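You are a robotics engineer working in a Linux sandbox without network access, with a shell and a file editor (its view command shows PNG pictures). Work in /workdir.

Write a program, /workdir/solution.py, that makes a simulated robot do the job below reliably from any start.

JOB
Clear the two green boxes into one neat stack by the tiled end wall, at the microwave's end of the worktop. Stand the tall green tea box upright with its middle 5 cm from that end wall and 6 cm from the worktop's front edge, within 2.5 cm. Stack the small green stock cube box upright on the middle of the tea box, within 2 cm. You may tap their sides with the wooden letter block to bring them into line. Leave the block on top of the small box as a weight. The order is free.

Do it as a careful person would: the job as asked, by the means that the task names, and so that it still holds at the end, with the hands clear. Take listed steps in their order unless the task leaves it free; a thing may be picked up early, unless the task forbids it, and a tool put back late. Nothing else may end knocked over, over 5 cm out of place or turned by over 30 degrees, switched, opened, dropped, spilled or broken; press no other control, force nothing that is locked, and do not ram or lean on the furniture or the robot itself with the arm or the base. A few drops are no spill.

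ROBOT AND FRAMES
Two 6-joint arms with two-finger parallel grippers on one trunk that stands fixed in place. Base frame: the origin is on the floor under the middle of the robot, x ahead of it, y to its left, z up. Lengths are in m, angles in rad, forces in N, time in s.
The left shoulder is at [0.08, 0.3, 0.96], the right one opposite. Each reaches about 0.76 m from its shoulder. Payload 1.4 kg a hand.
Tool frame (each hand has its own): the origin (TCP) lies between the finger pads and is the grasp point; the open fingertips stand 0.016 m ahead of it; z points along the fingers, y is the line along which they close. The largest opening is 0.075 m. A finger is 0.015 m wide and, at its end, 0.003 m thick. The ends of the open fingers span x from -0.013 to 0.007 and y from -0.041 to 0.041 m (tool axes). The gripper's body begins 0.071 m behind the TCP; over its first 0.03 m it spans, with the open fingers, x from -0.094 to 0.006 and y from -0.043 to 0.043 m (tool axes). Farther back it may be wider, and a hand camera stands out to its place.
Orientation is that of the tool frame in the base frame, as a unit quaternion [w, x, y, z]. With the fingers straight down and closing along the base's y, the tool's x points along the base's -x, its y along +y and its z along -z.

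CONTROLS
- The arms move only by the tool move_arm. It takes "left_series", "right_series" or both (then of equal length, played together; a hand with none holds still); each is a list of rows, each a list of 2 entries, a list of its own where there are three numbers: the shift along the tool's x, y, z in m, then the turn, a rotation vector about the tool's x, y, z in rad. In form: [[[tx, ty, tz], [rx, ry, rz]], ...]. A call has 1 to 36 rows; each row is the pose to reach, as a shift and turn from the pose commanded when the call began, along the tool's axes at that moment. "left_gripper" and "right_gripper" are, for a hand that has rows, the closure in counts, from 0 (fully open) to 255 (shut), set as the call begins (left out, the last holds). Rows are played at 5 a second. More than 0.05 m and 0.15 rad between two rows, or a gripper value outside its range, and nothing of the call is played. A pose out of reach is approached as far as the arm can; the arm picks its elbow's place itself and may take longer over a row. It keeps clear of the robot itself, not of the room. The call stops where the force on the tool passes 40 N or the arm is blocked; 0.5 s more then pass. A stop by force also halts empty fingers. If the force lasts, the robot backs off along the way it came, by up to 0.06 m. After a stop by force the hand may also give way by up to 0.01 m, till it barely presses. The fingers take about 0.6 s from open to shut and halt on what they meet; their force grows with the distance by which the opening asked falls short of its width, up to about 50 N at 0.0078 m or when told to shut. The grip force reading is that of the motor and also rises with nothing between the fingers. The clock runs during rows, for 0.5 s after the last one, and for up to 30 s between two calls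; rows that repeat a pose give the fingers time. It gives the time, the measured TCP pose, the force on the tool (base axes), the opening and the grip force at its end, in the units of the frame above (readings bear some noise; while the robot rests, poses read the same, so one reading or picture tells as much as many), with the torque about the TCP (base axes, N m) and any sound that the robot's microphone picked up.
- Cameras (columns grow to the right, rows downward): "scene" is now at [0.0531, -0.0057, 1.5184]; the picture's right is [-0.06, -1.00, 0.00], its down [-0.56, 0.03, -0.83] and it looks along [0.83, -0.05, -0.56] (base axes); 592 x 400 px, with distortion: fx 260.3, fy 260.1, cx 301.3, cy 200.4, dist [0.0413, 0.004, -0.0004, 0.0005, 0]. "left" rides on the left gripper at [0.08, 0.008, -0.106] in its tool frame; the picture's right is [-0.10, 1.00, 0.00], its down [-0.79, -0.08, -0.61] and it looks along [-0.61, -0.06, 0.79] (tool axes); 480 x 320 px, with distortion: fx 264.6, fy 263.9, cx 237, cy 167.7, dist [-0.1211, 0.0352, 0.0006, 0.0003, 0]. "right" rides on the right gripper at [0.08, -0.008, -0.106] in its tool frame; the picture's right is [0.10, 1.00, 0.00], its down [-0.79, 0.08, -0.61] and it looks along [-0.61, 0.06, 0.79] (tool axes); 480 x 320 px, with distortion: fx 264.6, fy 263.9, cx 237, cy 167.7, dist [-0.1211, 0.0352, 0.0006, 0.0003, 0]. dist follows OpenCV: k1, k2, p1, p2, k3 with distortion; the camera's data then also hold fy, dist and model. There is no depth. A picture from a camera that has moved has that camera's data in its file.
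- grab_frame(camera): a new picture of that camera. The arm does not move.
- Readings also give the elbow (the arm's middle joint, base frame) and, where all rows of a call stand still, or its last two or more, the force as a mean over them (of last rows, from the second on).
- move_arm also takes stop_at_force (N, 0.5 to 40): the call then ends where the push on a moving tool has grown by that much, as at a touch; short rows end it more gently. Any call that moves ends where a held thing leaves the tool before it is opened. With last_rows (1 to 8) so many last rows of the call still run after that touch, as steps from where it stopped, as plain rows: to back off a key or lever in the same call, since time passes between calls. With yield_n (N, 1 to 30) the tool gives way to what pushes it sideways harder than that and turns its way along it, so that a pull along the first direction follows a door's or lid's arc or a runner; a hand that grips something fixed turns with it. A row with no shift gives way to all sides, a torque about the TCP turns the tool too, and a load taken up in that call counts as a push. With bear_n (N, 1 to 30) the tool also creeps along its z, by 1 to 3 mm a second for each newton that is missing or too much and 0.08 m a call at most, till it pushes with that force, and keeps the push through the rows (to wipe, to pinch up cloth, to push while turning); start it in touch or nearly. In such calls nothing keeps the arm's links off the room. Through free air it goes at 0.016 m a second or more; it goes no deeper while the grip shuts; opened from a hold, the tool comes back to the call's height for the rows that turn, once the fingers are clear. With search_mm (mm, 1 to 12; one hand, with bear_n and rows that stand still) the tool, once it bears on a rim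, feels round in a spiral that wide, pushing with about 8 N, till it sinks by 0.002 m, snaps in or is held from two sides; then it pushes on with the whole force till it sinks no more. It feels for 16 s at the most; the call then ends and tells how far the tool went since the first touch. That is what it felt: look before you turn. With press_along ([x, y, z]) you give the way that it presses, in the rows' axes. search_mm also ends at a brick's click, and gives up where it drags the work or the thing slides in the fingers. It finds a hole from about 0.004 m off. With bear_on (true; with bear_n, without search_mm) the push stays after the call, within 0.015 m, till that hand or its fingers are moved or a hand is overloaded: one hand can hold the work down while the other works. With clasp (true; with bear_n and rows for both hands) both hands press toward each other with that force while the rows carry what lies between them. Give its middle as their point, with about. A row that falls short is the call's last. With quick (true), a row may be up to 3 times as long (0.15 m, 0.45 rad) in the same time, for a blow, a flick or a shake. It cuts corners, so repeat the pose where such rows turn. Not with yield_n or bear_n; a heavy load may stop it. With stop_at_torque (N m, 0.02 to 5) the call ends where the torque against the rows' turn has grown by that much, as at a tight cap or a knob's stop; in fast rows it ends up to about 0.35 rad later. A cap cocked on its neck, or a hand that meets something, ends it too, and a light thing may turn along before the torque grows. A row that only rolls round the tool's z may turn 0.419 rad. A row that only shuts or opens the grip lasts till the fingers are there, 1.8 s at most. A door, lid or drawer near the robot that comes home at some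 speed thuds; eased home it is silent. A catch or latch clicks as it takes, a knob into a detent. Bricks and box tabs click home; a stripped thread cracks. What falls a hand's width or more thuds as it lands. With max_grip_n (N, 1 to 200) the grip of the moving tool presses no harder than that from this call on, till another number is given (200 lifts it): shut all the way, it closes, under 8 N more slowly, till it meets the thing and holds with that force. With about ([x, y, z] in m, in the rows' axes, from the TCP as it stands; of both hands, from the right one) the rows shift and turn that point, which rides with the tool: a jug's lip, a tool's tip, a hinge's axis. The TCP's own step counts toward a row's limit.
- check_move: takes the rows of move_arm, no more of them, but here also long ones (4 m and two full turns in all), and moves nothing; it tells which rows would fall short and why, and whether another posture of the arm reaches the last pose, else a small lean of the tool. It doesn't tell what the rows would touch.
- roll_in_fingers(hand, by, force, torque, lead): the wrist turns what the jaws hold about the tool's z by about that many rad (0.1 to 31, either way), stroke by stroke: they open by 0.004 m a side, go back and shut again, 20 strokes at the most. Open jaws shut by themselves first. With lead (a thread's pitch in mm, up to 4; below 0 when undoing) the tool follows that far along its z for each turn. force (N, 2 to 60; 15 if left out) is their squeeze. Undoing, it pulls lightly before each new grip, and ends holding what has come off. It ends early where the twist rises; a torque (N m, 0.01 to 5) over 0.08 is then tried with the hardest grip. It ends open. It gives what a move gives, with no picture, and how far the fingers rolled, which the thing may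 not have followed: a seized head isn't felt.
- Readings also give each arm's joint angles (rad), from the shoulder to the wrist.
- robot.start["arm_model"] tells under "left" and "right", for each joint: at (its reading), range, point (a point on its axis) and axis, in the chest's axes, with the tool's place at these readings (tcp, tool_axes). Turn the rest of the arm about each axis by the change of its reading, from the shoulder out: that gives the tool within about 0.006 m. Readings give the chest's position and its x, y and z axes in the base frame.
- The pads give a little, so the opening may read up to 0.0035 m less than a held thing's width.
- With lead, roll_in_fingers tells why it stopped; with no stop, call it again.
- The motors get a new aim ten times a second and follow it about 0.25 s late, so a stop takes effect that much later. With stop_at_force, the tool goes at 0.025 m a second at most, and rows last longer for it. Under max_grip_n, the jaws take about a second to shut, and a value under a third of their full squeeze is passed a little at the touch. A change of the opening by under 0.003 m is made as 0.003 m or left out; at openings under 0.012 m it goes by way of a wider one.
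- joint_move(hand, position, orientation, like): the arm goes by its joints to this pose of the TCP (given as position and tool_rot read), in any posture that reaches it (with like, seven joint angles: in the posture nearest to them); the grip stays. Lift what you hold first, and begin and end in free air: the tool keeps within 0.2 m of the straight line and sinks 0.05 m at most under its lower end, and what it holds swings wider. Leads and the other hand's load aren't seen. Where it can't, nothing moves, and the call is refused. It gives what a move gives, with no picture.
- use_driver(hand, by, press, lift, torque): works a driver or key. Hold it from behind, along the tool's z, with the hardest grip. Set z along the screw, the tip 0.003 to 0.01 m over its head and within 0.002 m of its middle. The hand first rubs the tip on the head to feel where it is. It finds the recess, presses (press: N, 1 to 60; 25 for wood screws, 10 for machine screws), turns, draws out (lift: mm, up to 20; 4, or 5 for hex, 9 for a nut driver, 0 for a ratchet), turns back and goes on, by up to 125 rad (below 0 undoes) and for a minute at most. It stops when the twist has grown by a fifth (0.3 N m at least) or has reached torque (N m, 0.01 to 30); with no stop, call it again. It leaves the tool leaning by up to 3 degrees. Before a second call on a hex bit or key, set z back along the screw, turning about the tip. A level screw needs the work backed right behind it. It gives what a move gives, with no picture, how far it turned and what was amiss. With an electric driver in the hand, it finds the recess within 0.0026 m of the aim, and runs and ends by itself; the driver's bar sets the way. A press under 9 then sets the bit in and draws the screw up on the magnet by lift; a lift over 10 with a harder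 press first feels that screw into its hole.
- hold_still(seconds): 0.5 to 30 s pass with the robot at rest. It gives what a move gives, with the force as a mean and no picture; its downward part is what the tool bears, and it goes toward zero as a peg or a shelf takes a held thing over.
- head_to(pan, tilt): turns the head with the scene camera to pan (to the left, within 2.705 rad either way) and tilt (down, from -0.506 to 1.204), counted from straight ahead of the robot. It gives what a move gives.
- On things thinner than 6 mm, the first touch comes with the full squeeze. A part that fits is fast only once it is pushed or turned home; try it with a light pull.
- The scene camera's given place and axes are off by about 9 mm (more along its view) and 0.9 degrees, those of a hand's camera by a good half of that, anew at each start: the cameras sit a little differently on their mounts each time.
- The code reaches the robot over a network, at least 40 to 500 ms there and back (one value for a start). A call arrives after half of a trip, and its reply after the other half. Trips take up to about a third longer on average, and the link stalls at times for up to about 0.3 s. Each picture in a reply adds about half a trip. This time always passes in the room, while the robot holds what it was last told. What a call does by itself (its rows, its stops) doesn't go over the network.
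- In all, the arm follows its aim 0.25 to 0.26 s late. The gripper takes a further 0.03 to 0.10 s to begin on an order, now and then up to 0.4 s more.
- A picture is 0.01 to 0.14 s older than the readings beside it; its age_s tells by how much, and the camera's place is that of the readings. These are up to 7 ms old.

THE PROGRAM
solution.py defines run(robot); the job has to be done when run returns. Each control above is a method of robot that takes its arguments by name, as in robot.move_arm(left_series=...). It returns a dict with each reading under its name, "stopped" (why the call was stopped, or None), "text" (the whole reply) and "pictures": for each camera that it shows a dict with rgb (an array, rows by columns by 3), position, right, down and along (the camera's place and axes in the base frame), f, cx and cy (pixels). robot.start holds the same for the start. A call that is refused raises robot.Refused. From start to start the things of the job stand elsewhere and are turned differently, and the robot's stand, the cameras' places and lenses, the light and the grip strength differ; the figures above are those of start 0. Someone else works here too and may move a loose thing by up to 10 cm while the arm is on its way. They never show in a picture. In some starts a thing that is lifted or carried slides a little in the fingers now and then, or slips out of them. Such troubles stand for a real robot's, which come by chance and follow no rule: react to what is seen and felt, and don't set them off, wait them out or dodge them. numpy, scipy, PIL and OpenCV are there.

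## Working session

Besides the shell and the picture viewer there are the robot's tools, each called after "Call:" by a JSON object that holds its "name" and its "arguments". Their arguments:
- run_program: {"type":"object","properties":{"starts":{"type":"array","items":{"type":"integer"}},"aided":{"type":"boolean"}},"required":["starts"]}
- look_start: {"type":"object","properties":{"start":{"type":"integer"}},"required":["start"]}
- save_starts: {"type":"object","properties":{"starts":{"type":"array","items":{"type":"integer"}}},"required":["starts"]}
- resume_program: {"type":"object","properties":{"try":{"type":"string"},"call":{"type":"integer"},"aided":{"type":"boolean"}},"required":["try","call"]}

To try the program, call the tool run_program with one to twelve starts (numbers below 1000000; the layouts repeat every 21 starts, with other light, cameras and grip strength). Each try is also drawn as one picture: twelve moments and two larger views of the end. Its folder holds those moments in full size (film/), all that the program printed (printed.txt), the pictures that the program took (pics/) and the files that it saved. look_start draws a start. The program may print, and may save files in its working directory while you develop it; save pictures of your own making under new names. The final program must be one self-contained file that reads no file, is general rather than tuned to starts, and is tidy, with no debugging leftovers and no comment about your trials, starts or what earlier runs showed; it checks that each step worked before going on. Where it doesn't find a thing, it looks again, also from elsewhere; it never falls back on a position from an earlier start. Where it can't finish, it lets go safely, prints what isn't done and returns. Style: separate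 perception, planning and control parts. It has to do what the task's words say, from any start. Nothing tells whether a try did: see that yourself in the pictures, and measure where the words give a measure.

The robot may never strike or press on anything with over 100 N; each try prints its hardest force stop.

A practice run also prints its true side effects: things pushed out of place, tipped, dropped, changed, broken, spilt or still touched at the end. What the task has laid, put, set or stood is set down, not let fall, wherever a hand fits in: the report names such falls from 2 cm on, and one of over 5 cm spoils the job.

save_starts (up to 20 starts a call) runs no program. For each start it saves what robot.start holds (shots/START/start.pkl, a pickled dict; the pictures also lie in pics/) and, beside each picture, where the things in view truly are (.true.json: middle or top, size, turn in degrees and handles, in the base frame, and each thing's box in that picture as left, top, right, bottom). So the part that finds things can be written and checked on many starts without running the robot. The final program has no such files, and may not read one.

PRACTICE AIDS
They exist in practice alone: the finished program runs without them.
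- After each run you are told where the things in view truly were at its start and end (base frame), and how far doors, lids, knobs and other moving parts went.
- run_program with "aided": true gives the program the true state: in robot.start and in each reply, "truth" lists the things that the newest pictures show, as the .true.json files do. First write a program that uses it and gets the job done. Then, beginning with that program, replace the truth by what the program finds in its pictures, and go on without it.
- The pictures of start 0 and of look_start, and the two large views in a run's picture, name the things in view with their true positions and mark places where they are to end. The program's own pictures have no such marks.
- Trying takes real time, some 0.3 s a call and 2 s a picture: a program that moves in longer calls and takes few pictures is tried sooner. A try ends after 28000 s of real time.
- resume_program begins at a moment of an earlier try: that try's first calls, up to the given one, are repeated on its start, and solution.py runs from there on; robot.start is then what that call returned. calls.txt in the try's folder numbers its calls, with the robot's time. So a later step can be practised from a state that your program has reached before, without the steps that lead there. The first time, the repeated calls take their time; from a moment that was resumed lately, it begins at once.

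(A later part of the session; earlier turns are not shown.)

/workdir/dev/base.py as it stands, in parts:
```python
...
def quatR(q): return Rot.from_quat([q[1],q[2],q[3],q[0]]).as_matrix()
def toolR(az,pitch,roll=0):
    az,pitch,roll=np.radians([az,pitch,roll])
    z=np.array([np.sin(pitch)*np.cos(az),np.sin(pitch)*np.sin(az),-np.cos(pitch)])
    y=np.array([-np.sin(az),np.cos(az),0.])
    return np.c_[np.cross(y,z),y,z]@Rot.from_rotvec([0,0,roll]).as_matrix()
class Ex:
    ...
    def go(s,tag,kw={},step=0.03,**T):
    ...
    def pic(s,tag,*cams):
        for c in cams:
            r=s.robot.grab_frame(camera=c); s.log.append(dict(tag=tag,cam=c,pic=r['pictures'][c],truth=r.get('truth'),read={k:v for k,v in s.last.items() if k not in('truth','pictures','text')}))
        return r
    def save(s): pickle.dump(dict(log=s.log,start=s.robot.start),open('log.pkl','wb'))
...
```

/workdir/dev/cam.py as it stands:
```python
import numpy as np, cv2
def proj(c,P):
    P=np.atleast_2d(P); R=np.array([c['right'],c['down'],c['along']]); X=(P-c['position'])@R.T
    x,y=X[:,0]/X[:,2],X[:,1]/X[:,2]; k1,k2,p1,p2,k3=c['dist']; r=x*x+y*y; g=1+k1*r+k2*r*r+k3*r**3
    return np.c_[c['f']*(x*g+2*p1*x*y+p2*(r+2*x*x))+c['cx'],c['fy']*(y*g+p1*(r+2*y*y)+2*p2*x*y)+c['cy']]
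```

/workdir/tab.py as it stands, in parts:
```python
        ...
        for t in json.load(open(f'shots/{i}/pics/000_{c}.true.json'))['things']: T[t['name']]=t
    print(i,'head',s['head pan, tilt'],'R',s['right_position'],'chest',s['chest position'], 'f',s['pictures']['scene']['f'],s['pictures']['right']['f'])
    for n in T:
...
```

Call:
{"name": "run_program", "arguments": {"starts": [0,8], "aided": true}}

```text
start 0: the program ran to its end; ended at 29 s after 34 calls; force stops 0; side effects: none; picture: runs/005_start0/film.png
truly, at the start (base frame, m): box of peppermint tea middle [0.638, 0.079, 0.975], turned -100.0 degrees; worktop over the washer top [0.831, 0.154, 0.91], turned -180.0 degrees; box of stock cubes middle [0.576, -0.312, 0.94], turned -180.0 degrees; letter block a middle [0.605, -0.135, 0.93], turned -53.0 degrees; washing machine power button middle [0.478, 0.314, 0.787], slid to -0.0 (shut 0.0, open 0.003); washing machine start button middle [0.478, 0.279, 0.745], slid to -0.0 (shut 0.0, open 0.003); washing machine programme dial middle [0.471, 0.521, 0.765], turned to 0.0 degrees (shut 0.0, open 240.0); stop button middle [0.732, -0.459, 0.953], slid to -0.0 (shut 0.0, open 0.002); door middle [0.748, -0.266, 1.043], turned to 0.0 degrees (shut 0.0, open 100.0); start button middle [0.732, -0.503, 0.953], slid to -0.0 (shut 0.0, open 0.002); time dial middle [0.723, -0.481, 1.048], turned to 0.0 degrees (shut 0.0, open 330.0); back door handle middle [0.411, -0.692, 1.07], turned to -0.0 degrees (shut 0.0, open 40.0); washing machine detergent drawer middle [0.544, 0.693, 0.757], slid to 0.0 (shut 0.0, open 0.16)
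truly, at the end (base frame, m): box of peppermint tea middle [0.638, 0.079, 0.975], turned -100.0 degrees; worktop over the washer top [0.831, 0.154, 0.91], turned -180.0 degrees; box of stock cubes middle [0.576, -0.312, 0.94], turned -180.0 degrees; letter block a middle [0.605, -0.135, 0.93], turned -53.0 degrees; washing machine power button middle [0.478, 0.314, 0.787], slid to -0.0 (shut 0.0, open 0.003); washing machine start button middle [0.478, 0.279, 0.745], slid to -0.0 (shut 0.0, open 0.003); washing machine programme dial middle [0.471, 0.521, 0.765], turned to 0.0 degrees (shut 0.0, open 240.0); door middle [0.748, -0.266, 1.043], turned to 0.0 degrees (shut 0.0, open 100.0); back door handle middle [0.411, -0.692, 1.07], turned to -0.0 degrees (shut 0.0, open 40.0); stop button middle [0.732, -0.459, 0.953], slid to -0.0 (shut 0.0, open 0.002); time dial middle [0.723, -0.481, 1.048], turned to 0.0 degrees (shut 0.0, open 330.0); back door thumb-turn middle [0.45, -0.71, 0.95], turned to 90.0 degrees (shut 90.0, open 0.0); start button middle [0.732, -0.503, 0.953], slid to -0.0 (shut 0.0, open 0.002)
truly, parts that move: washing machine power button slides from 0 (shut) to 3 (open) mm: -0 at the start, -0 to -0 on the way, -0 at the end; washing machine start button slides from 0 (shut) to 3 (open) mm: -0 at the start, -0 to -0 on the way, -0 at the end; washing machine programme dial turns from 0 (shut) to 240 (open) degrees: 0 at the start, 0 to 0 on the way, 0 at the end; stop button slides from 0 (shut) to 2 (open) mm: -0 at the start, -0 to -0 on the way, -0 at the end; door turns from 0 (shut) to 100 (open) degrees: 0 at the start, 0 to 0 on the way, 0 at the end; start button slides from 0 (shut) to 2 (open) mm: -0 at the start, -0 to -0 on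 the way, -0 at the end; time dial turns from 0 (shut) to 330 (open) degrees: 0 at the start, 0 to 0 on the way, 0 at the end; back door handle turns from 0 (shut) to 40 (open) degrees: -0 at the start, -0 to -0 on the way, -0 at the end
043], 'handles': [[0.696, -0.396, 1.043]], 'moves': 'turns', 'axis': [0.0, 0.0, -1.0], 'pivot': [0.734, -0.109, 1.037], 'now': 0.0, 'shut_open': [0.0, 100.0]}, {'name': 'back door handle', 'centre': [0.411, -0.692, 1.07], 'handles': [[0.385, -0.686, 1.07]], 'moves': 'turns', 'axis': [0.0, -1.0, 0.0], 'pivot': [0.45, -0.72, 1.07], 'now': -0.0, 'shut_open': [0.0, 40.0]}, {'name': 'stop button', 'centre': [0.732, -0.459, 0.953], 'handles': [[0.73, -0.459, 0.953]], 'moves': 'slides', 'axis': [1.0, 0.0, 0.0], 'now': -0.0, 'shut_open': [0.0, 0.002]}, {'name': 'time dial', 'centre': [0.723, -0.481, 1.048], 'handles': [[0.72, -0.481, 1.048]], 'moves': 'turns', 'axis': [1.0, 0.0, 0.0], 'pivot': [0.734, -0.481, 1.048], 'now': 0.0, 'shut_open': [0.0, 330.0]}, {'name': 'back door thumb-turn', 'centre': [0.45, -0.71, 0.95], 'handles': [[0.45, -0.703, 0.95]], 'moves': 'turns', 'axis': [0.0, -1.0, 0.0], 'pivot': [0.45, -0.72, 0.95], 'now': 90.0, 'shut_open': [90.0, 0.0]}, {'name': 'start button', 'centre': [0.732, -0.503, 0.953], 'handles': [[0.73, -0.503, 0.953]], 'moves': 'slides', 'axis': [1.0, 0.0, 0.0], 'now': -0.0, 'shut_open': [0.0, 0.002]}]
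b right t 9.2 err [-0.0006  0.0003 -0.0009] [ 0.28 -0.07  0.42] [-2.5, -2.6, -2.6] 0.075 0.0 None
b left t 9.2 err [-0.0027  0.     -0.001 ] [ 0.37  0.36 -0.48] [-2.9, 1.6, -1.1] 0.075 0.1 None
c right t 12.1 err [-0.0042  0.0012 -0.0032] [ 0.04  0.33 -0.11] [-3.7, 0.5, -0.8] 0.075 0.3 None
c left t 12.1 err [-0.0038 -0.001   0.0002] [0.2  0.25 0.22] [-4.6, 0.8, -0.9] 0.075 0.0 None
d right t 15.2 err [-0.001   0.0003  0.0009] [-0.21 -0.39 -0.09] [-2.6, 2.1, -1.5] 0.075 0.0 None
d left t 15.2 err [-0.0026 -0.0011  0.0021] [ 0.19 -0.37  0.5 ] [-4.9, -1.2, -2.2] 0.075 0.1 None
e right t 18.8 err [-0.0022 -0.0016  0.0006] [-0.46 -0.16  0.17] [-5.4, 3.0, -2.2] 0.075 0.1 None
e left t 18.8 err [-0.0008  0.0017  0.0048] [-0.41 -0.41 -0.37] [1.5, -0.4, 0.7] 0.075 0.1 None
f right t 22.3 err [ 0.004  -0.0018 -0.0055] [ 0.02  0.49 -0.75] [1.5, -1.0, -0.6] 0.075 0.1 None
f left t 22.3 err [ 0.0006  0.0005 -0.0038] [ 0.51  0.66 -0.49] [4.3, -2.5, 2.6] 0.075 0.1 None
g right t 25.6 err [0.0025 0.0001 0.0052] [ 0.41 -1.04  0.31] [0.9, -0.4, 2.3] 0.075 0.0 None
g left t 25.6 err [-0.0005 -0.0006 -0.0021] [0.24 0.17 0.24] [2.7, -1.8, 1.5] 0.075 0.1 None
h right t 28.6 err [ 0.0012 -0.001   0.0008] [-0.18 -0.01 -0.26] [1.4, 1.1, 1.7] 0.037 0.0 None
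h left t 28.6 err [ 0.0045 -0.0016  0.0019] [-0.06 -0.53  0.42] [3.2, -1.3, 0.6] 0.0 38.6 None

start 8: the program ran to its end; ended at 32 s after 34 calls; force stops 0; side effects: none; picture: runs/005_start8/film.png
truly, at the start (base frame, m): box of peppermint tea middle [0.617, 0.03, 0.975], turned 89.0 degrees; worktop over the washer top [0.831, 0.154, 0.91], turned -180.0 degrees; box of stock cubes middle [0.654, -0.196, 0.94], turned -180.0 degrees; letter block a middle [0.586, -0.068, 0.93], turned 99.0 degrees; washing machine power button middle [0.478, 0.314, 0.787], slid to -0.0 (shut 0.0, open 0.003); washing machine start button middle [0.478, 0.279, 0.745], slid to -0.0 (shut 0.0, open 0.003); washing machine programme dial middle [0.471, 0.521, 0.765], turned to 0.0 degrees (shut 0.0, open 240.0); stop button middle [0.732, -0.459, 0.953], slid to -0.0 (shut 0.0, open 0.002); door middle [0.748, -0.266, 1.043], turned to 0.0 degrees (shut 0.0, open 100.0); start button middle [0.732, -0.503, 0.953], slid to -0.0 (shut 0.0, open 0.002); time dial middle [0.723, -0.481, 1.048], turned to 0.0 degrees (shut 0.0, open 330.0); back door handle middle [0.411, -0.692, 1.07], turned to -0.0 degrees (shut 0.0, open 40.0); washing machine detergent drawer middle [0.544, 0.693, 0.757], slid to 0.0 (shut 0.0, open 0.16)
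truly, at the end (base frame, m): box of peppermint tea middle [0.617, 0.03, 0.975], turned 89.0 degrees; worktop over the washer top [0.831, 0.154, 0.91], turned -180.0 degrees; box of stock cubes middle [0.654, -0.196, 0.94], turned -180.0 degrees; letter block a middle [0.586, -0.068, 0.93], turned 99.0 degrees; washing machine power button middle [0.478, 0.314, 0.787], slid to -0.0 (shut 0.0, open 0.003); washing machine start button middle [0.478, 0.279, 0.745], slid to -0.0 (shut 0.0, open 0.003); washing machine programme dial middle [0.471, 0.521, 0.765], turned to 0.0 degrees (shut 0.0, open 240.0); door middle [0.748, -0.266, 1.043], turned to 0.0 degrees (shut 0.0, open 100.0); back door handle middle [0.411, -0.692, 1.07], turned to -0.0 degrees (shut 0.0, open 40.0); stop button middle [0.732, -0.459, 0.953], slid to -0.0 (shut 0.0, open 0.002); time dial middle [0.723, -0.481, 1.048], turned to 0.0 degrees (shut 0.0, open 330.0); back door thumb-turn middle [0.45, -0.71, 0.95], turned to 90.0 degrees (shut 90.0, open 0.0); start button middle [0.732, -0.503, 0.953], slid to -0.0 (shut 0.0, open 0.002)
truly, parts that move: washing machine power button slides from 0 (shut) to 3 (open) mm: -0 at the start, -0 to -0 on the way, -0 at the end; washing machine start button slides from 0 (shut) to 3 (open) mm: -0 at the start, -0 to -0 on the way, -0 at the end; washing machine programme dial turns from 0 (shut) to 240 (open) degrees: 0 at the start, 0 to 0 on the way, 0 at the end; stop button slides from 0 (shut) to 2 (open) mm: -0 at the start, -0 to -0 on the way, -0 at the end; door turns from 0 (shut) to 100 (open) degrees: 0 at the start, 0 to 0 on the way, 0 at the end; start button slides from 0 (shut) to 2 (open) mm: -0 at the start, -0 to -0 on the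 way, -0 at the end; time dial turns from 0 (shut) to 330 (open) degrees: 0 at the start, 0 to 0 on the way, 0 at the end; back door handle turns from 0 (shut) to 40 (open) degrees: -0 at the start, -0 to -0 on the way, -0 at the end
s': [[0.696, -0.396, 1.043]], 'moves': 'turns', 'axis': [0.0, 0.0, -1.0], 'pivot': [0.734, -0.109, 1.037], 'now': 0.0, 'shut_open': [0.0, 100.0]}, {'name': 'back door handle', 'centre': [0.411, -0.692, 1.07], 'handles': [[0.385, -0.686, 1.07]], 'moves': 'turns', 'axis': [0.0, -1.0, 0.0], 'pivot': [0.45, -0.72, 1.07], 'now': -0.0, 'shut_open': [0.0, 40.0]}, {'name': 'stop button', 'centre': [0.732, -0.459, 0.953], 'handles': [[0.73, -0.459, 0.953]], 'moves': 'slides', 'axis': [1.0, 0.0, 0.0], 'now': -0.0, 'shut_open': [0.0, 0.002]}, {'name': 'time dial', 'centre': [0.723, -0.481, 1.048], 'handles': [[0.72, -0.481, 1.048]], 'moves': 'turns', 'axis': [1.0, 0.0, 0.0], 'pivot': [0.734, -0.481, 1.048], 'now': 0.0, 'shut_open': [0.0, 330.0]}, {'name': 'back door thumb-turn', 'centre': [0.45, -0.71, 0.95], 'handles': [[0.45, -0.703, 0.95]], 'moves': 'turns', 'axis': [0.0, -1.0, 0.0], 'pivot': [0.45, -0.72, 0.95], 'now': 90.0, 'shut_open': [90.0, 0.0]}, {'name': 'start button', 'centre': [0.732, -0.503, 0.953], 'handles': [[0.73, -0.503, 0.953]], 'moves': 'slides', 'axis': [1.0, 0.0, 0.0], 'now': -0.0, 'shut_open': [0.0, 0.002]}]
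b right t 9.7 err [ 0.0001 -0.0025 -0.0013] [ 0.28 -0.22  0.17] [-2.6, -2.6, -3.2] 0.0752 0.0 None
b left t 9.7 err [-0.0032  0.0015 -0.0017] [ 0.33  0.63 -0.28] [-1.9, 2.4, -2.1] 0.0752 0.1 None
c right t 12.9 err [-0.0059 -0.0001 -0.0038] [-0.02  0.95 -0.26] [-2.0, -0.3, -1.2] 0.0752 0.1 None
c left t 12.9 err [-0.0029 -0.0004 -0.001 ] [0.3  0.44 0.35] [-5.4, 1.5, -1.4] 0.0752 0.0 None
d right t 16.4 err [-0.0013  0.0018  0.    ] [-0.27 -0.18 -0.24] [-3.1, 1.7, -1.2] 0.0752 0.1 None
d left t 16.4 err [-0.0013 -0.0009  0.0015] [ 0.28 -0.13  0.35] [-5.2, -1.9, -1.3] 0.0752 0.0 None
e right t 20.1 err [-0.0017 -0.0003  0.003 ] [-0.41 -0.16  0.06] [-1.2, 0.8, 0.3] 0.0752 0.1 None
e left t 20.1 err [-0.0022  0.0013  0.0037] [-0.56 -0.62 -0.37] [-6.4, 3.8, -3.5] 0.0752 0.0 None
f right t 23.9 err [ 0.0006 -0.003  -0.0055] [-0.27  0.87 -0.76] [1.4, -1.1, -0.3] 0.0752 0.1 None
f left t 23.9 err [ 0.0022  0.0009 -0.0016] [ 0.1   0.29 -0.35] [4.0, -1.9, 1.4] 0.0752 0.2 None
g right t 27.6 err [0.0001 0.0004 0.0033] [ 0.31 -0.58  0.17] [-1.7, -2.5, -1.4] 0.0752 0.2 None
g left t 27.6 err [ 0.0012 -0.0009 -0.0019] [0.35 0.41 0.39] [2.9, -2.2, 2.5] 0.0752 0.1 None
h right t 30.8 err [0.0011 0.0002 0.0018] [-0.08  0.   -0.22] [4.3, 1.4, 2.8] 0.0368 0.0 None
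h left t 30.8 err [ 0.0026 -0.0013  0.001 ] [ 0.23 -0.6   0.3 ] [2.7, -0.4, 1.3] 0.0 39.5 None
```

```bash
cd /workdir; cat >> dev/cam.py <<'E'
from scipy.spatial.transform import Rotation as Rot
import itertools
def boxpts(t):
    R=Rot.from_euler('z',t['yaw'],degrees=True).as_matrix()
    return np.array(list(itertools.product((-.5,.5),repeat=3)))*t['size']@R.T+t['centre']
EDG=[(a,b) for a in range(8) for b in range(a) if bin(a^b).count('1')==1]
def drawbox(im,c,P,col,s=1):
    for a,b in EDG:
        Q=np.linspace(P[a],P[b],8); X=(Q-c['position'])@np.array([c['right'],c['down'],c['along']]).T
        if (X[:,2]<0.02).any() or (np.abs(X[:,:2]/X[:,2:])>1.4).any(): continue
        cv2.polylines(im,[np.round(((proj(c,Q)+.5)*s-.5)*16).astype(np.int32)],False,col,1,cv2.LINE_AA,4)
E
cat > dev/sheet.py <<'E'
import pickle,sys,cv2,numpy as np
sys.path.insert(0,'dev'); from cam import *
from PIL import Image
d=pickle.load(open(sys.argv[1]+'/log.pkl','rb')); cams=sys.argv[2].split(',')
T={t['name']:t for l in d['log'] for t in l['truth'] if 'size' in t and 'centre' in t and any(k in t['name'] for k in('tea','stock','block'))}
ims=[]
for l in d['log']:
    if l['cam'] not in cams: continue
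    im=l['pic']['rgb'].copy()
    for t in T.values(): drawbox(im,l['pic'],boxpts(t),(255,0,255))
    if l['cam']!='scene': im=im[::-1,::-1].copy()
    cv2.putText(im,l['tag']+' '+l['cam'],(5,15),0,.5,(255,255,0),1); ims.append(im)
n=4 if cams!=['scene'] else 3
while len(ims)%n: ims.append(ims[0]*0)
Image.fromarray(np.vstack([np.hstack(ims[i:i+n]) for i in range(0,len(ims),n)])).save('pics/a.png' if len(sys.argv)<4 else sys.argv[3])
print([t for t in d['log'][1]['truth'] if 'box' in t][:3])
E
python3 dev/sheet.py runs/005_start0 left,right; python3 dev/sheet.py runs/005_start0 scene pics/b.png; ls runs/005_start0/pics | head -20
```

```text
[]
[]
000_left.json
000_left.png
000_right.json
000_right.png
000_scene.json
000_scene.png
005_scene.json
005_scene.png
006_left.json
006_left.png
007_right.json
007_right.png
009_scene.json
009_scene.png
010_left.json
010_left.png
011_right.json
011_right.png
013_scene.json
013_scene.png
```

View /workdir/pics/a.png

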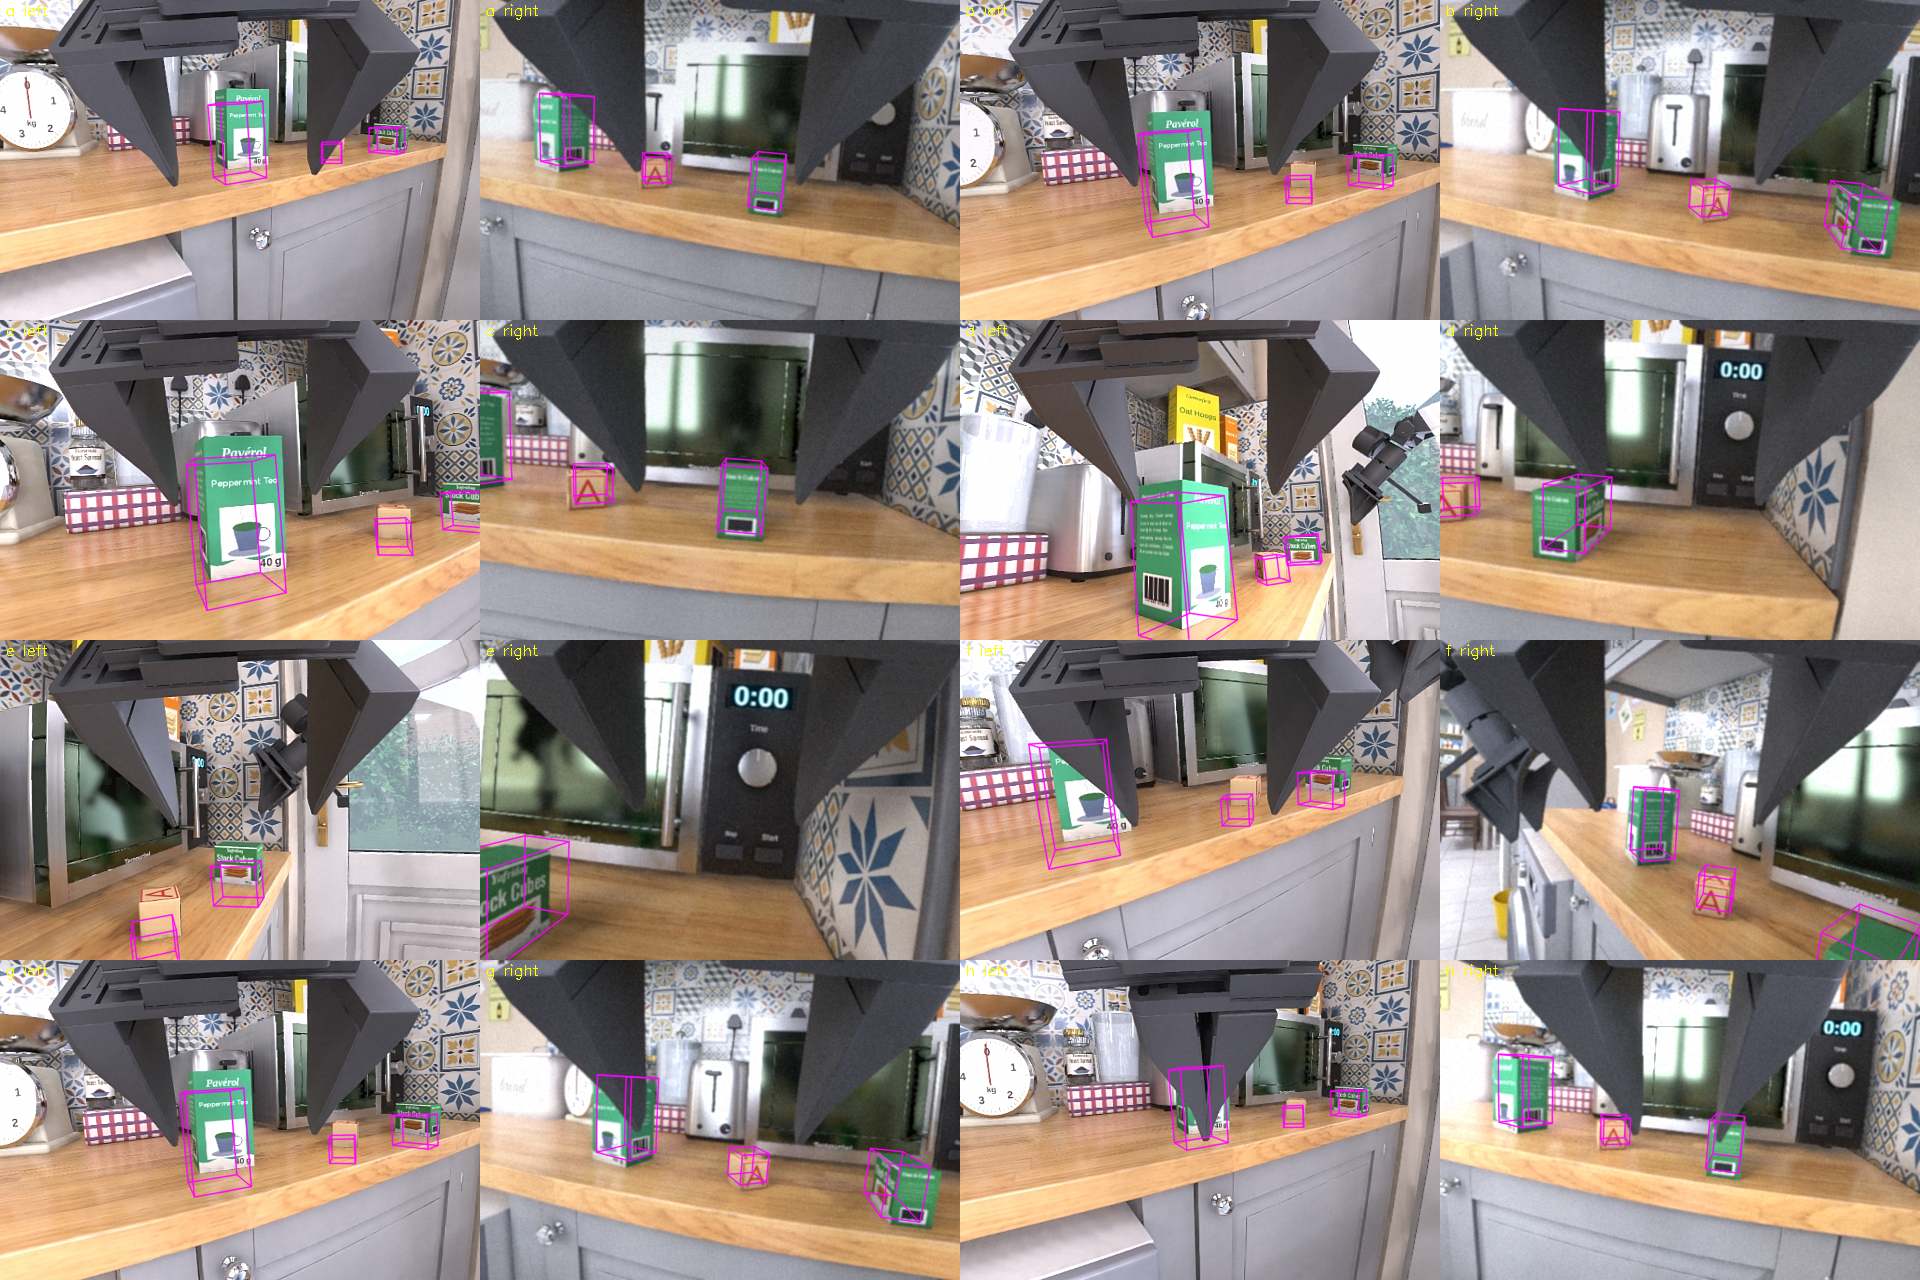

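View /workdir/pics/b.png

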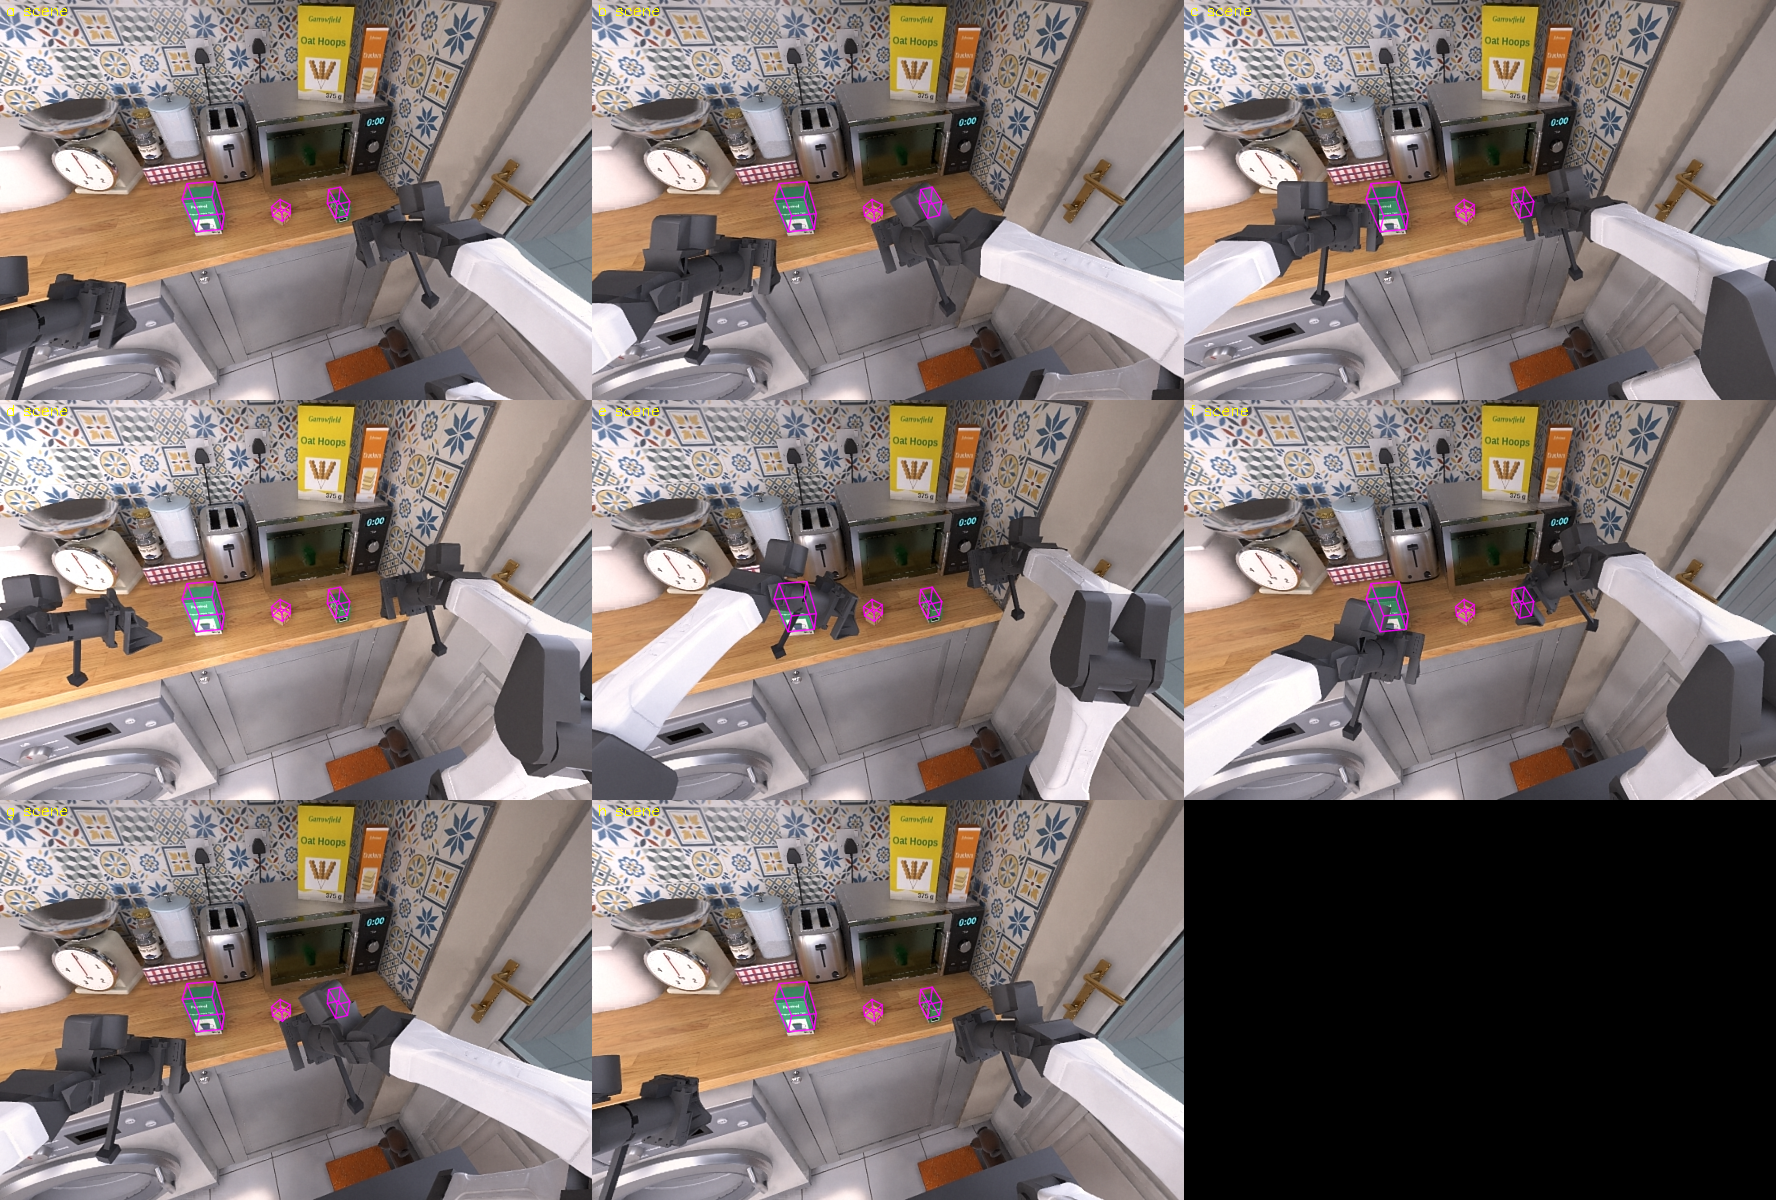

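```bash
cd /workdir; cat dev/base.py > solution.py; cat >> solution.py <<'E'
def run(robot):
    e=Ex(robot); go=e.go; pic=e.pic
    robot.head_to(pan=-0.2,tilt=0.7)
    go('up',right=([0.30,-0.3,1.0],toolR(0,0)),left=([0.30,0.3,1.0],toolR(0,0)))
    go('0',right=([0.4,-0.2,1.15],toolR(10,60)),left=([0.36,0.25,1.1],toolR(-30,55)))
    go('a',right=([0.42,-0.02,1.22],toolR(50,90)),left=([0.36,0.2,1.15],toolR(-70,75))); pic('a','scene','left')
    go('b',right=([0.42,-0.02,1.25],toolR(60,90,90))); pic('b','scene','left')
    go('c',right=([0.45,-0.08,1.25],toolR(0,90,0))); pic('c','scene','left')
    go('d',right=([0.47,-0.08,1.25],toolR(0,90,-90)),left=([0.34,0.1,1.18],toolR(-80,75))); pic('d','scene','left')
    go('e',right=([0.47,-0.1,1.25],toolR(0,90,0))); pic('e','scene','left')
    go('f',right=([0.47,-0.1,1.25],toolR(0,90,90))); pic('f','scene','left')
    go('g',kw=dict(right_gripper=255),right=([0.47,-0.1,1.25],toolR(0,90,90))); pic('g','scene','left')
    e.save()
E
```

```text
(no output)
```

Call:
{"name": "run_program", "arguments": {"starts": [37]}}

```text
start 37: the program ran to its end; ended at 40 s after 24 calls; force stops 0; side effects: none; picture: runs/006_start37/film.png
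truly, at the start (base frame, m): box of peppermint tea middle [0.659, 0.116, 0.975], turned 100.0 degrees; box of stock cubes middle [0.684, -0.277, 0.94], turned -180.0 degrees; letter block a middle [0.596, -0.183, 0.93], turned -27.0 degrees; washing machine power button middle [0.478, 0.314, 0.787], slid to -0.0 (shut 0.0, open 0.003); washing machine start button middle [0.478, 0.279, 0.745], slid to -0.0 (shut 0.0, open 0.003); washing machine programme dial middle [0.471, 0.521, 0.765], turned to 0.0 degrees (shut 0.0, open 240.0); stop button middle [0.732, -0.459, 0.953], slid to -0.0 (shut 0.0, open 0.002); door middle [0.748, -0.266, 1.043], turned to 0.0 degrees (shut 0.0, open 100.0); start button middle [0.732, -0.503, 0.953], slid to -0.0 (shut 0.0, open 0.002); time dial middle [0.723, -0.481, 1.048], turned to 0.0 degrees (shut 0.0, open 330.0); back door handle middle [0.411, -0.692, 1.07], turned to -0.0 degrees (shut 0.0, open 40.0); washing machine detergent drawer middle [0.544, 0.693, 0.757], slid to 0.0 (shut 0.0, open 0.16)
truly, at the end (base frame, m): box of peppermint tea middle [0.659, 0.116, 0.975], turned 100.0 degrees; box of stock cubes middle [0.684, -0.277, 0.94], turned -180.0 degrees; letter block a middle [0.596, -0.183, 0.93], turned -27.0 degrees; door middle [0.748, -0.266, 1.043], turned to 0.0 degrees (shut 0.0, open 100.0)
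truly, parts that move: washing machine power button slides from 0 (shut) to 3 (open) mm: -0 at the start, -0 to -0 on the way, -0 at the end; washing machine start button slides from 0 (shut) to 3 (open) mm: -0 at the start, -0 to -0 on the way, -0 at the end; washing machine programme dial turns from 0 (shut) to 240 (open) degrees: 0 at the start, 0 to 0 on the way, 0 at the end; stop button slides from 0 (shut) to 2 (open) mm: -0 at the start, -0 to -0 on the way, -0 at the end; door turns from 0 (shut) to 100 (open) degrees: 0 at the start, 0 to 0 on the way, 0 at the end; start button slides from 0 (shut) to 2 (open) mm: -0 at the start, -0 to -0 on the way, -0 at the end; time dial turns from 0 (shut) to 330 (open) degrees: 0 at the start, 0 to 0 on the way, 0 at the end; back door handle turns from 0 (shut) to 40 (open) degrees: -0 at the start, -0 to -0 on the way, -0 at the end
up right t 3.4 err [-0.0023 -0.0012 -0.0037] [-0.11  0.57  0.  ] [0.0, -0.5, -1.5] 0.075 0.0 None
up left t 3.4 err [ 0.0015  0.0007 -0.0027] [-0.11  0.34  0.11] [0.6, 0.4, -1.0] 0.075 0.0 None
0 right t 6.6 err [-0.0004  0.0001 -0.0003] [0.35 0.83 0.05] [1.3, -0.4, 1.3] 0.075 0.0 None
0 left t 6.6 err [-0.0008 -0.0001  0.0014] [0.23 0.38 0.15] [1.9, -1.2, 2.4] 0.075 0.2 None
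a right t 9.5 err [ 0.0004 -0.0047  0.0002] [ 0.2   0.54 -0.6 ] [-1.4, -1.7, -1.7] 0.075 0.0 None
a left t 9.5 err [ 0.     -0.0004 -0.001 ] [ 0.08 -0.11  0.31] [-1.8, -2.2, -1.7] 0.075 0.0 None
b right t 14.6 err [-0.0015  0.0009  0.0035] [-0.1  -0.39 -0.23] [-0.3, 0.8, 0.6] 0.075 0.0 None
c right t 20.4 err [-0.0009 -0.0021  0.0053] [ 0.73 -0.    0.08] [-0.9, -2.2, -0.8] 0.075 0.1 None
d right t 25.6 err [-0.0028 -0.002   0.0044] [ 0.63 -0.29 -0.06] [-0.6, -1.5, -0.7] 0.075 0.1 None
d left t 25.6 err [-0.0009  0.0019 -0.0005] [-0.28 -0.13  0.  ] [-2.6, 0.6, -3.1] 0.075 0.0 None
e right t 30.8 err [0.0012 0.0012 0.    ] [ 0.   -0.08  0.  ] [2.6, 2.0, 2.5] 0.075 0.0 None
f right t 35.9 err [ 0.0018  0.0016 -0.0026] [-0.29  0.4   0.06] [1.5, 2.2, 0.6] 0.075 0.0 None
g right t 38.6 err [ 0.0015  0.0015 -0.0024] [-0.11  0.46  0.11] [1.9, 1.2, 0.3] 0.0 39.2 None
```

```bash
cd /workdir; cat > dev/hand.py <<'E'
import pickle,sys,cv2,numpy as np
sys.path.insert(0,'dev'); from cam import *; from base import quatR
from PIL import Image
d=pickle.load(open('runs/006_start37/log.pkl','rb'))
B=[((-0.094,0.006),(-.043,.043),(-.101,-.071)),((-.013,.007),(.0375,.041),(0,.016)),((-.013,.007),(-.041,-.0375),(0,.016)),((.07,.09),(-.018,.002),(-.116,-.096))]
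ims=[]
for l in d['log']:
    if (l['tag'],l['cam']) not in [('a','scene'),('b','scene'),('c','scene'),('f','scene'),('d','left'),('e','left'),('f','left'),('a','left'),('g','left')]: continue
    p=np.array(l['read']['right_position']);R=quatR(l['read']['right_tool_rot'])
    s=3; im=cv2.resize(l['pic']['rgb'],None,fx=s,fy=s,interpolation=cv2.INTER_CUBIC); im=(255*(im/255.)**0.6).astype(np.uint8)
    for b in B: drawbox(im,l['pic'],np.array(list(itertools.product(*b)))@R.T+p,(255,0,255),s)
    u=(proj(l['pic'],p-0.07*R[:,2]-0.0*R[:,0])[0]*s).astype(int); im=np.pad(im,((600,600),(600,600),(0,0)))[u[1]+600-270:u[1]+600+270,u[0]+600-300:u[0]+600+300]
    if l['cam']!='scene': im=im[::-1,::-1]
    im=im.copy(); cv2.putText(im,l['tag']+' '+l['cam'],(5,15),0,.5,(255,255,0),1); ims.append(im)
Image.fromarray(np.vstack([np.hstack(ims[i:i+3]) for i in range(0,9,3)])).save('pics/a.png')
E
python3 dev/hand.py
```

```text
(no output)
```

View /workdir/pics/a.png

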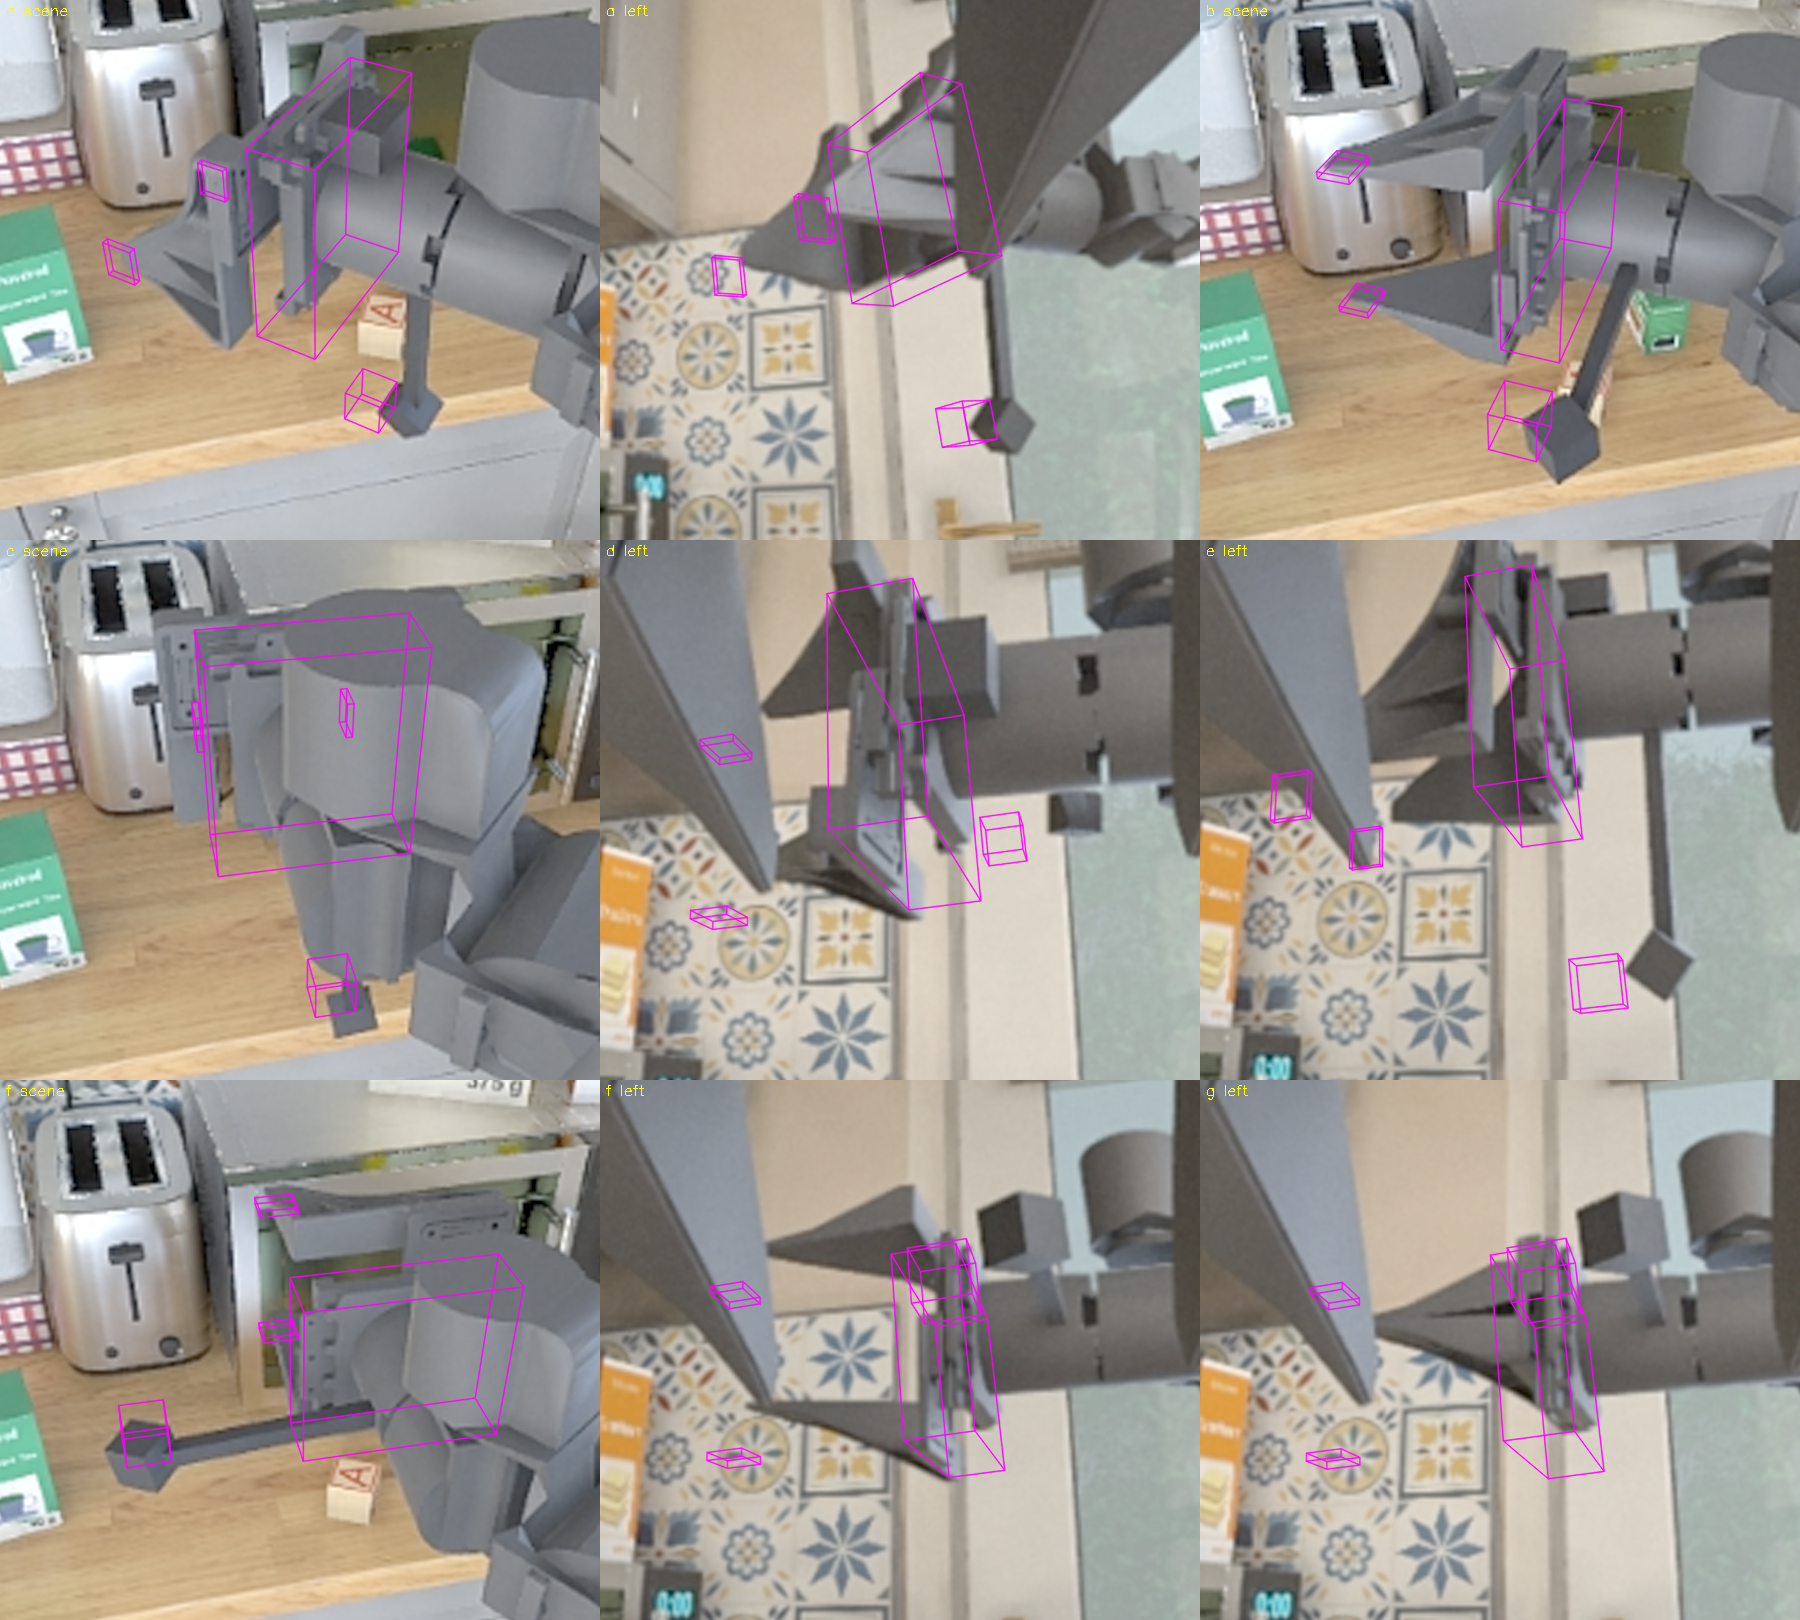

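```bash
cd /workdir
cat dev/base.py > solution.py; cat >> solution.py <<'E'
import io,contextlib
def run(robot):
    e=Ex(robot); pic=e.pic; state={}
    def go(tag,**k):
        with contextlib.redirect_stdout(io.StringIO()): r=e.go(tag,**k)
        for t in r['truth']:
            if any(n in t['name'] for n in('tea','stock','block')):
                o=state.get(t['name']); state[t['name']]=t
                if o and (np.abs(np.array(o['centre'])-t['centre']).max()>.002 or abs(o['yaw']-t['yaw'])>2) or tag in('close',) and cur[0] in t['name']:
                    R=quatR(r['right_tool_rot']); print(' ',tag,t['name'][-6:],t['centre'],t['yaw'],t['tilt'],'inhand',np.round((np.array(t['centre'])-r['right_position'])@R*1000),r['right_opening'],r['right_grasp_force'],r['right_ft_force'])
        if r['stopped']: print(' STOP',tag,r['stopped'],r['right_position'])
        return r
    cur=['']
    def T(n): return [t for k,t in state.items() if n in k][0]
    robot.head_to(pan=-0.3,tilt=0.75)
    go('up',right=([0.30,-0.3,1.0],toolR(0,0)),left=([0.30,0.3,1.0],toolR(0,0)))
    go('a',right=([0.33,-0.33,1.0],toolR(0,45)),left=([0.36,0.3,1.0],toolR(-30,45))); pic('a','scene','right')
    go('a',right=([0.33,-0.33,1.0],toolR(0,45)))
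    for n,F in(('block',15),('stock',10)):
        cur[0]=n
        for d in(.2,.14,.1,.07,.04,0):
            t=T(n); az=(t['yaw']+25)%90-25 if n=='block' else (t['yaw']+90)%180-90
            R=toolR(az,48); p=np.array(t['centre'])+[0,0,.007]
            go('app%.2f'%d,right=(p-d*toolR(az,65)[:,2],R),kw=dict(right_gripper=0))
            if d in(.14,.07): pic(n+str(d),'right')
        go('close',right=(p,R),kw=dict(right_gripper=255,max_grip_n=F)); go('close',right=(p,R)); pic(n+'held','right')
        R2=toolR(0,60)
        for q in([0,0,.01],[0,0,.03],[0,0,.08],[0,0,.14],[0,-.06,.14],[0,.03,.14],[0,0,.08],[0,0,.02],[0,0,0]):
            r=go('carry%s'%q,right=(p+q,R if q[2]<.1 else toolR(az,56)))
            if r['stopped']: pic('lost','scene','right'); break
        go('open',right=(p+q,R),kw=dict(right_gripper=0)); go('back',right=(p+q-.12*toolR(az,55)[:,2],R))
    e.save()
    print('.\n'*800)
E
```

```text
(no output)
```

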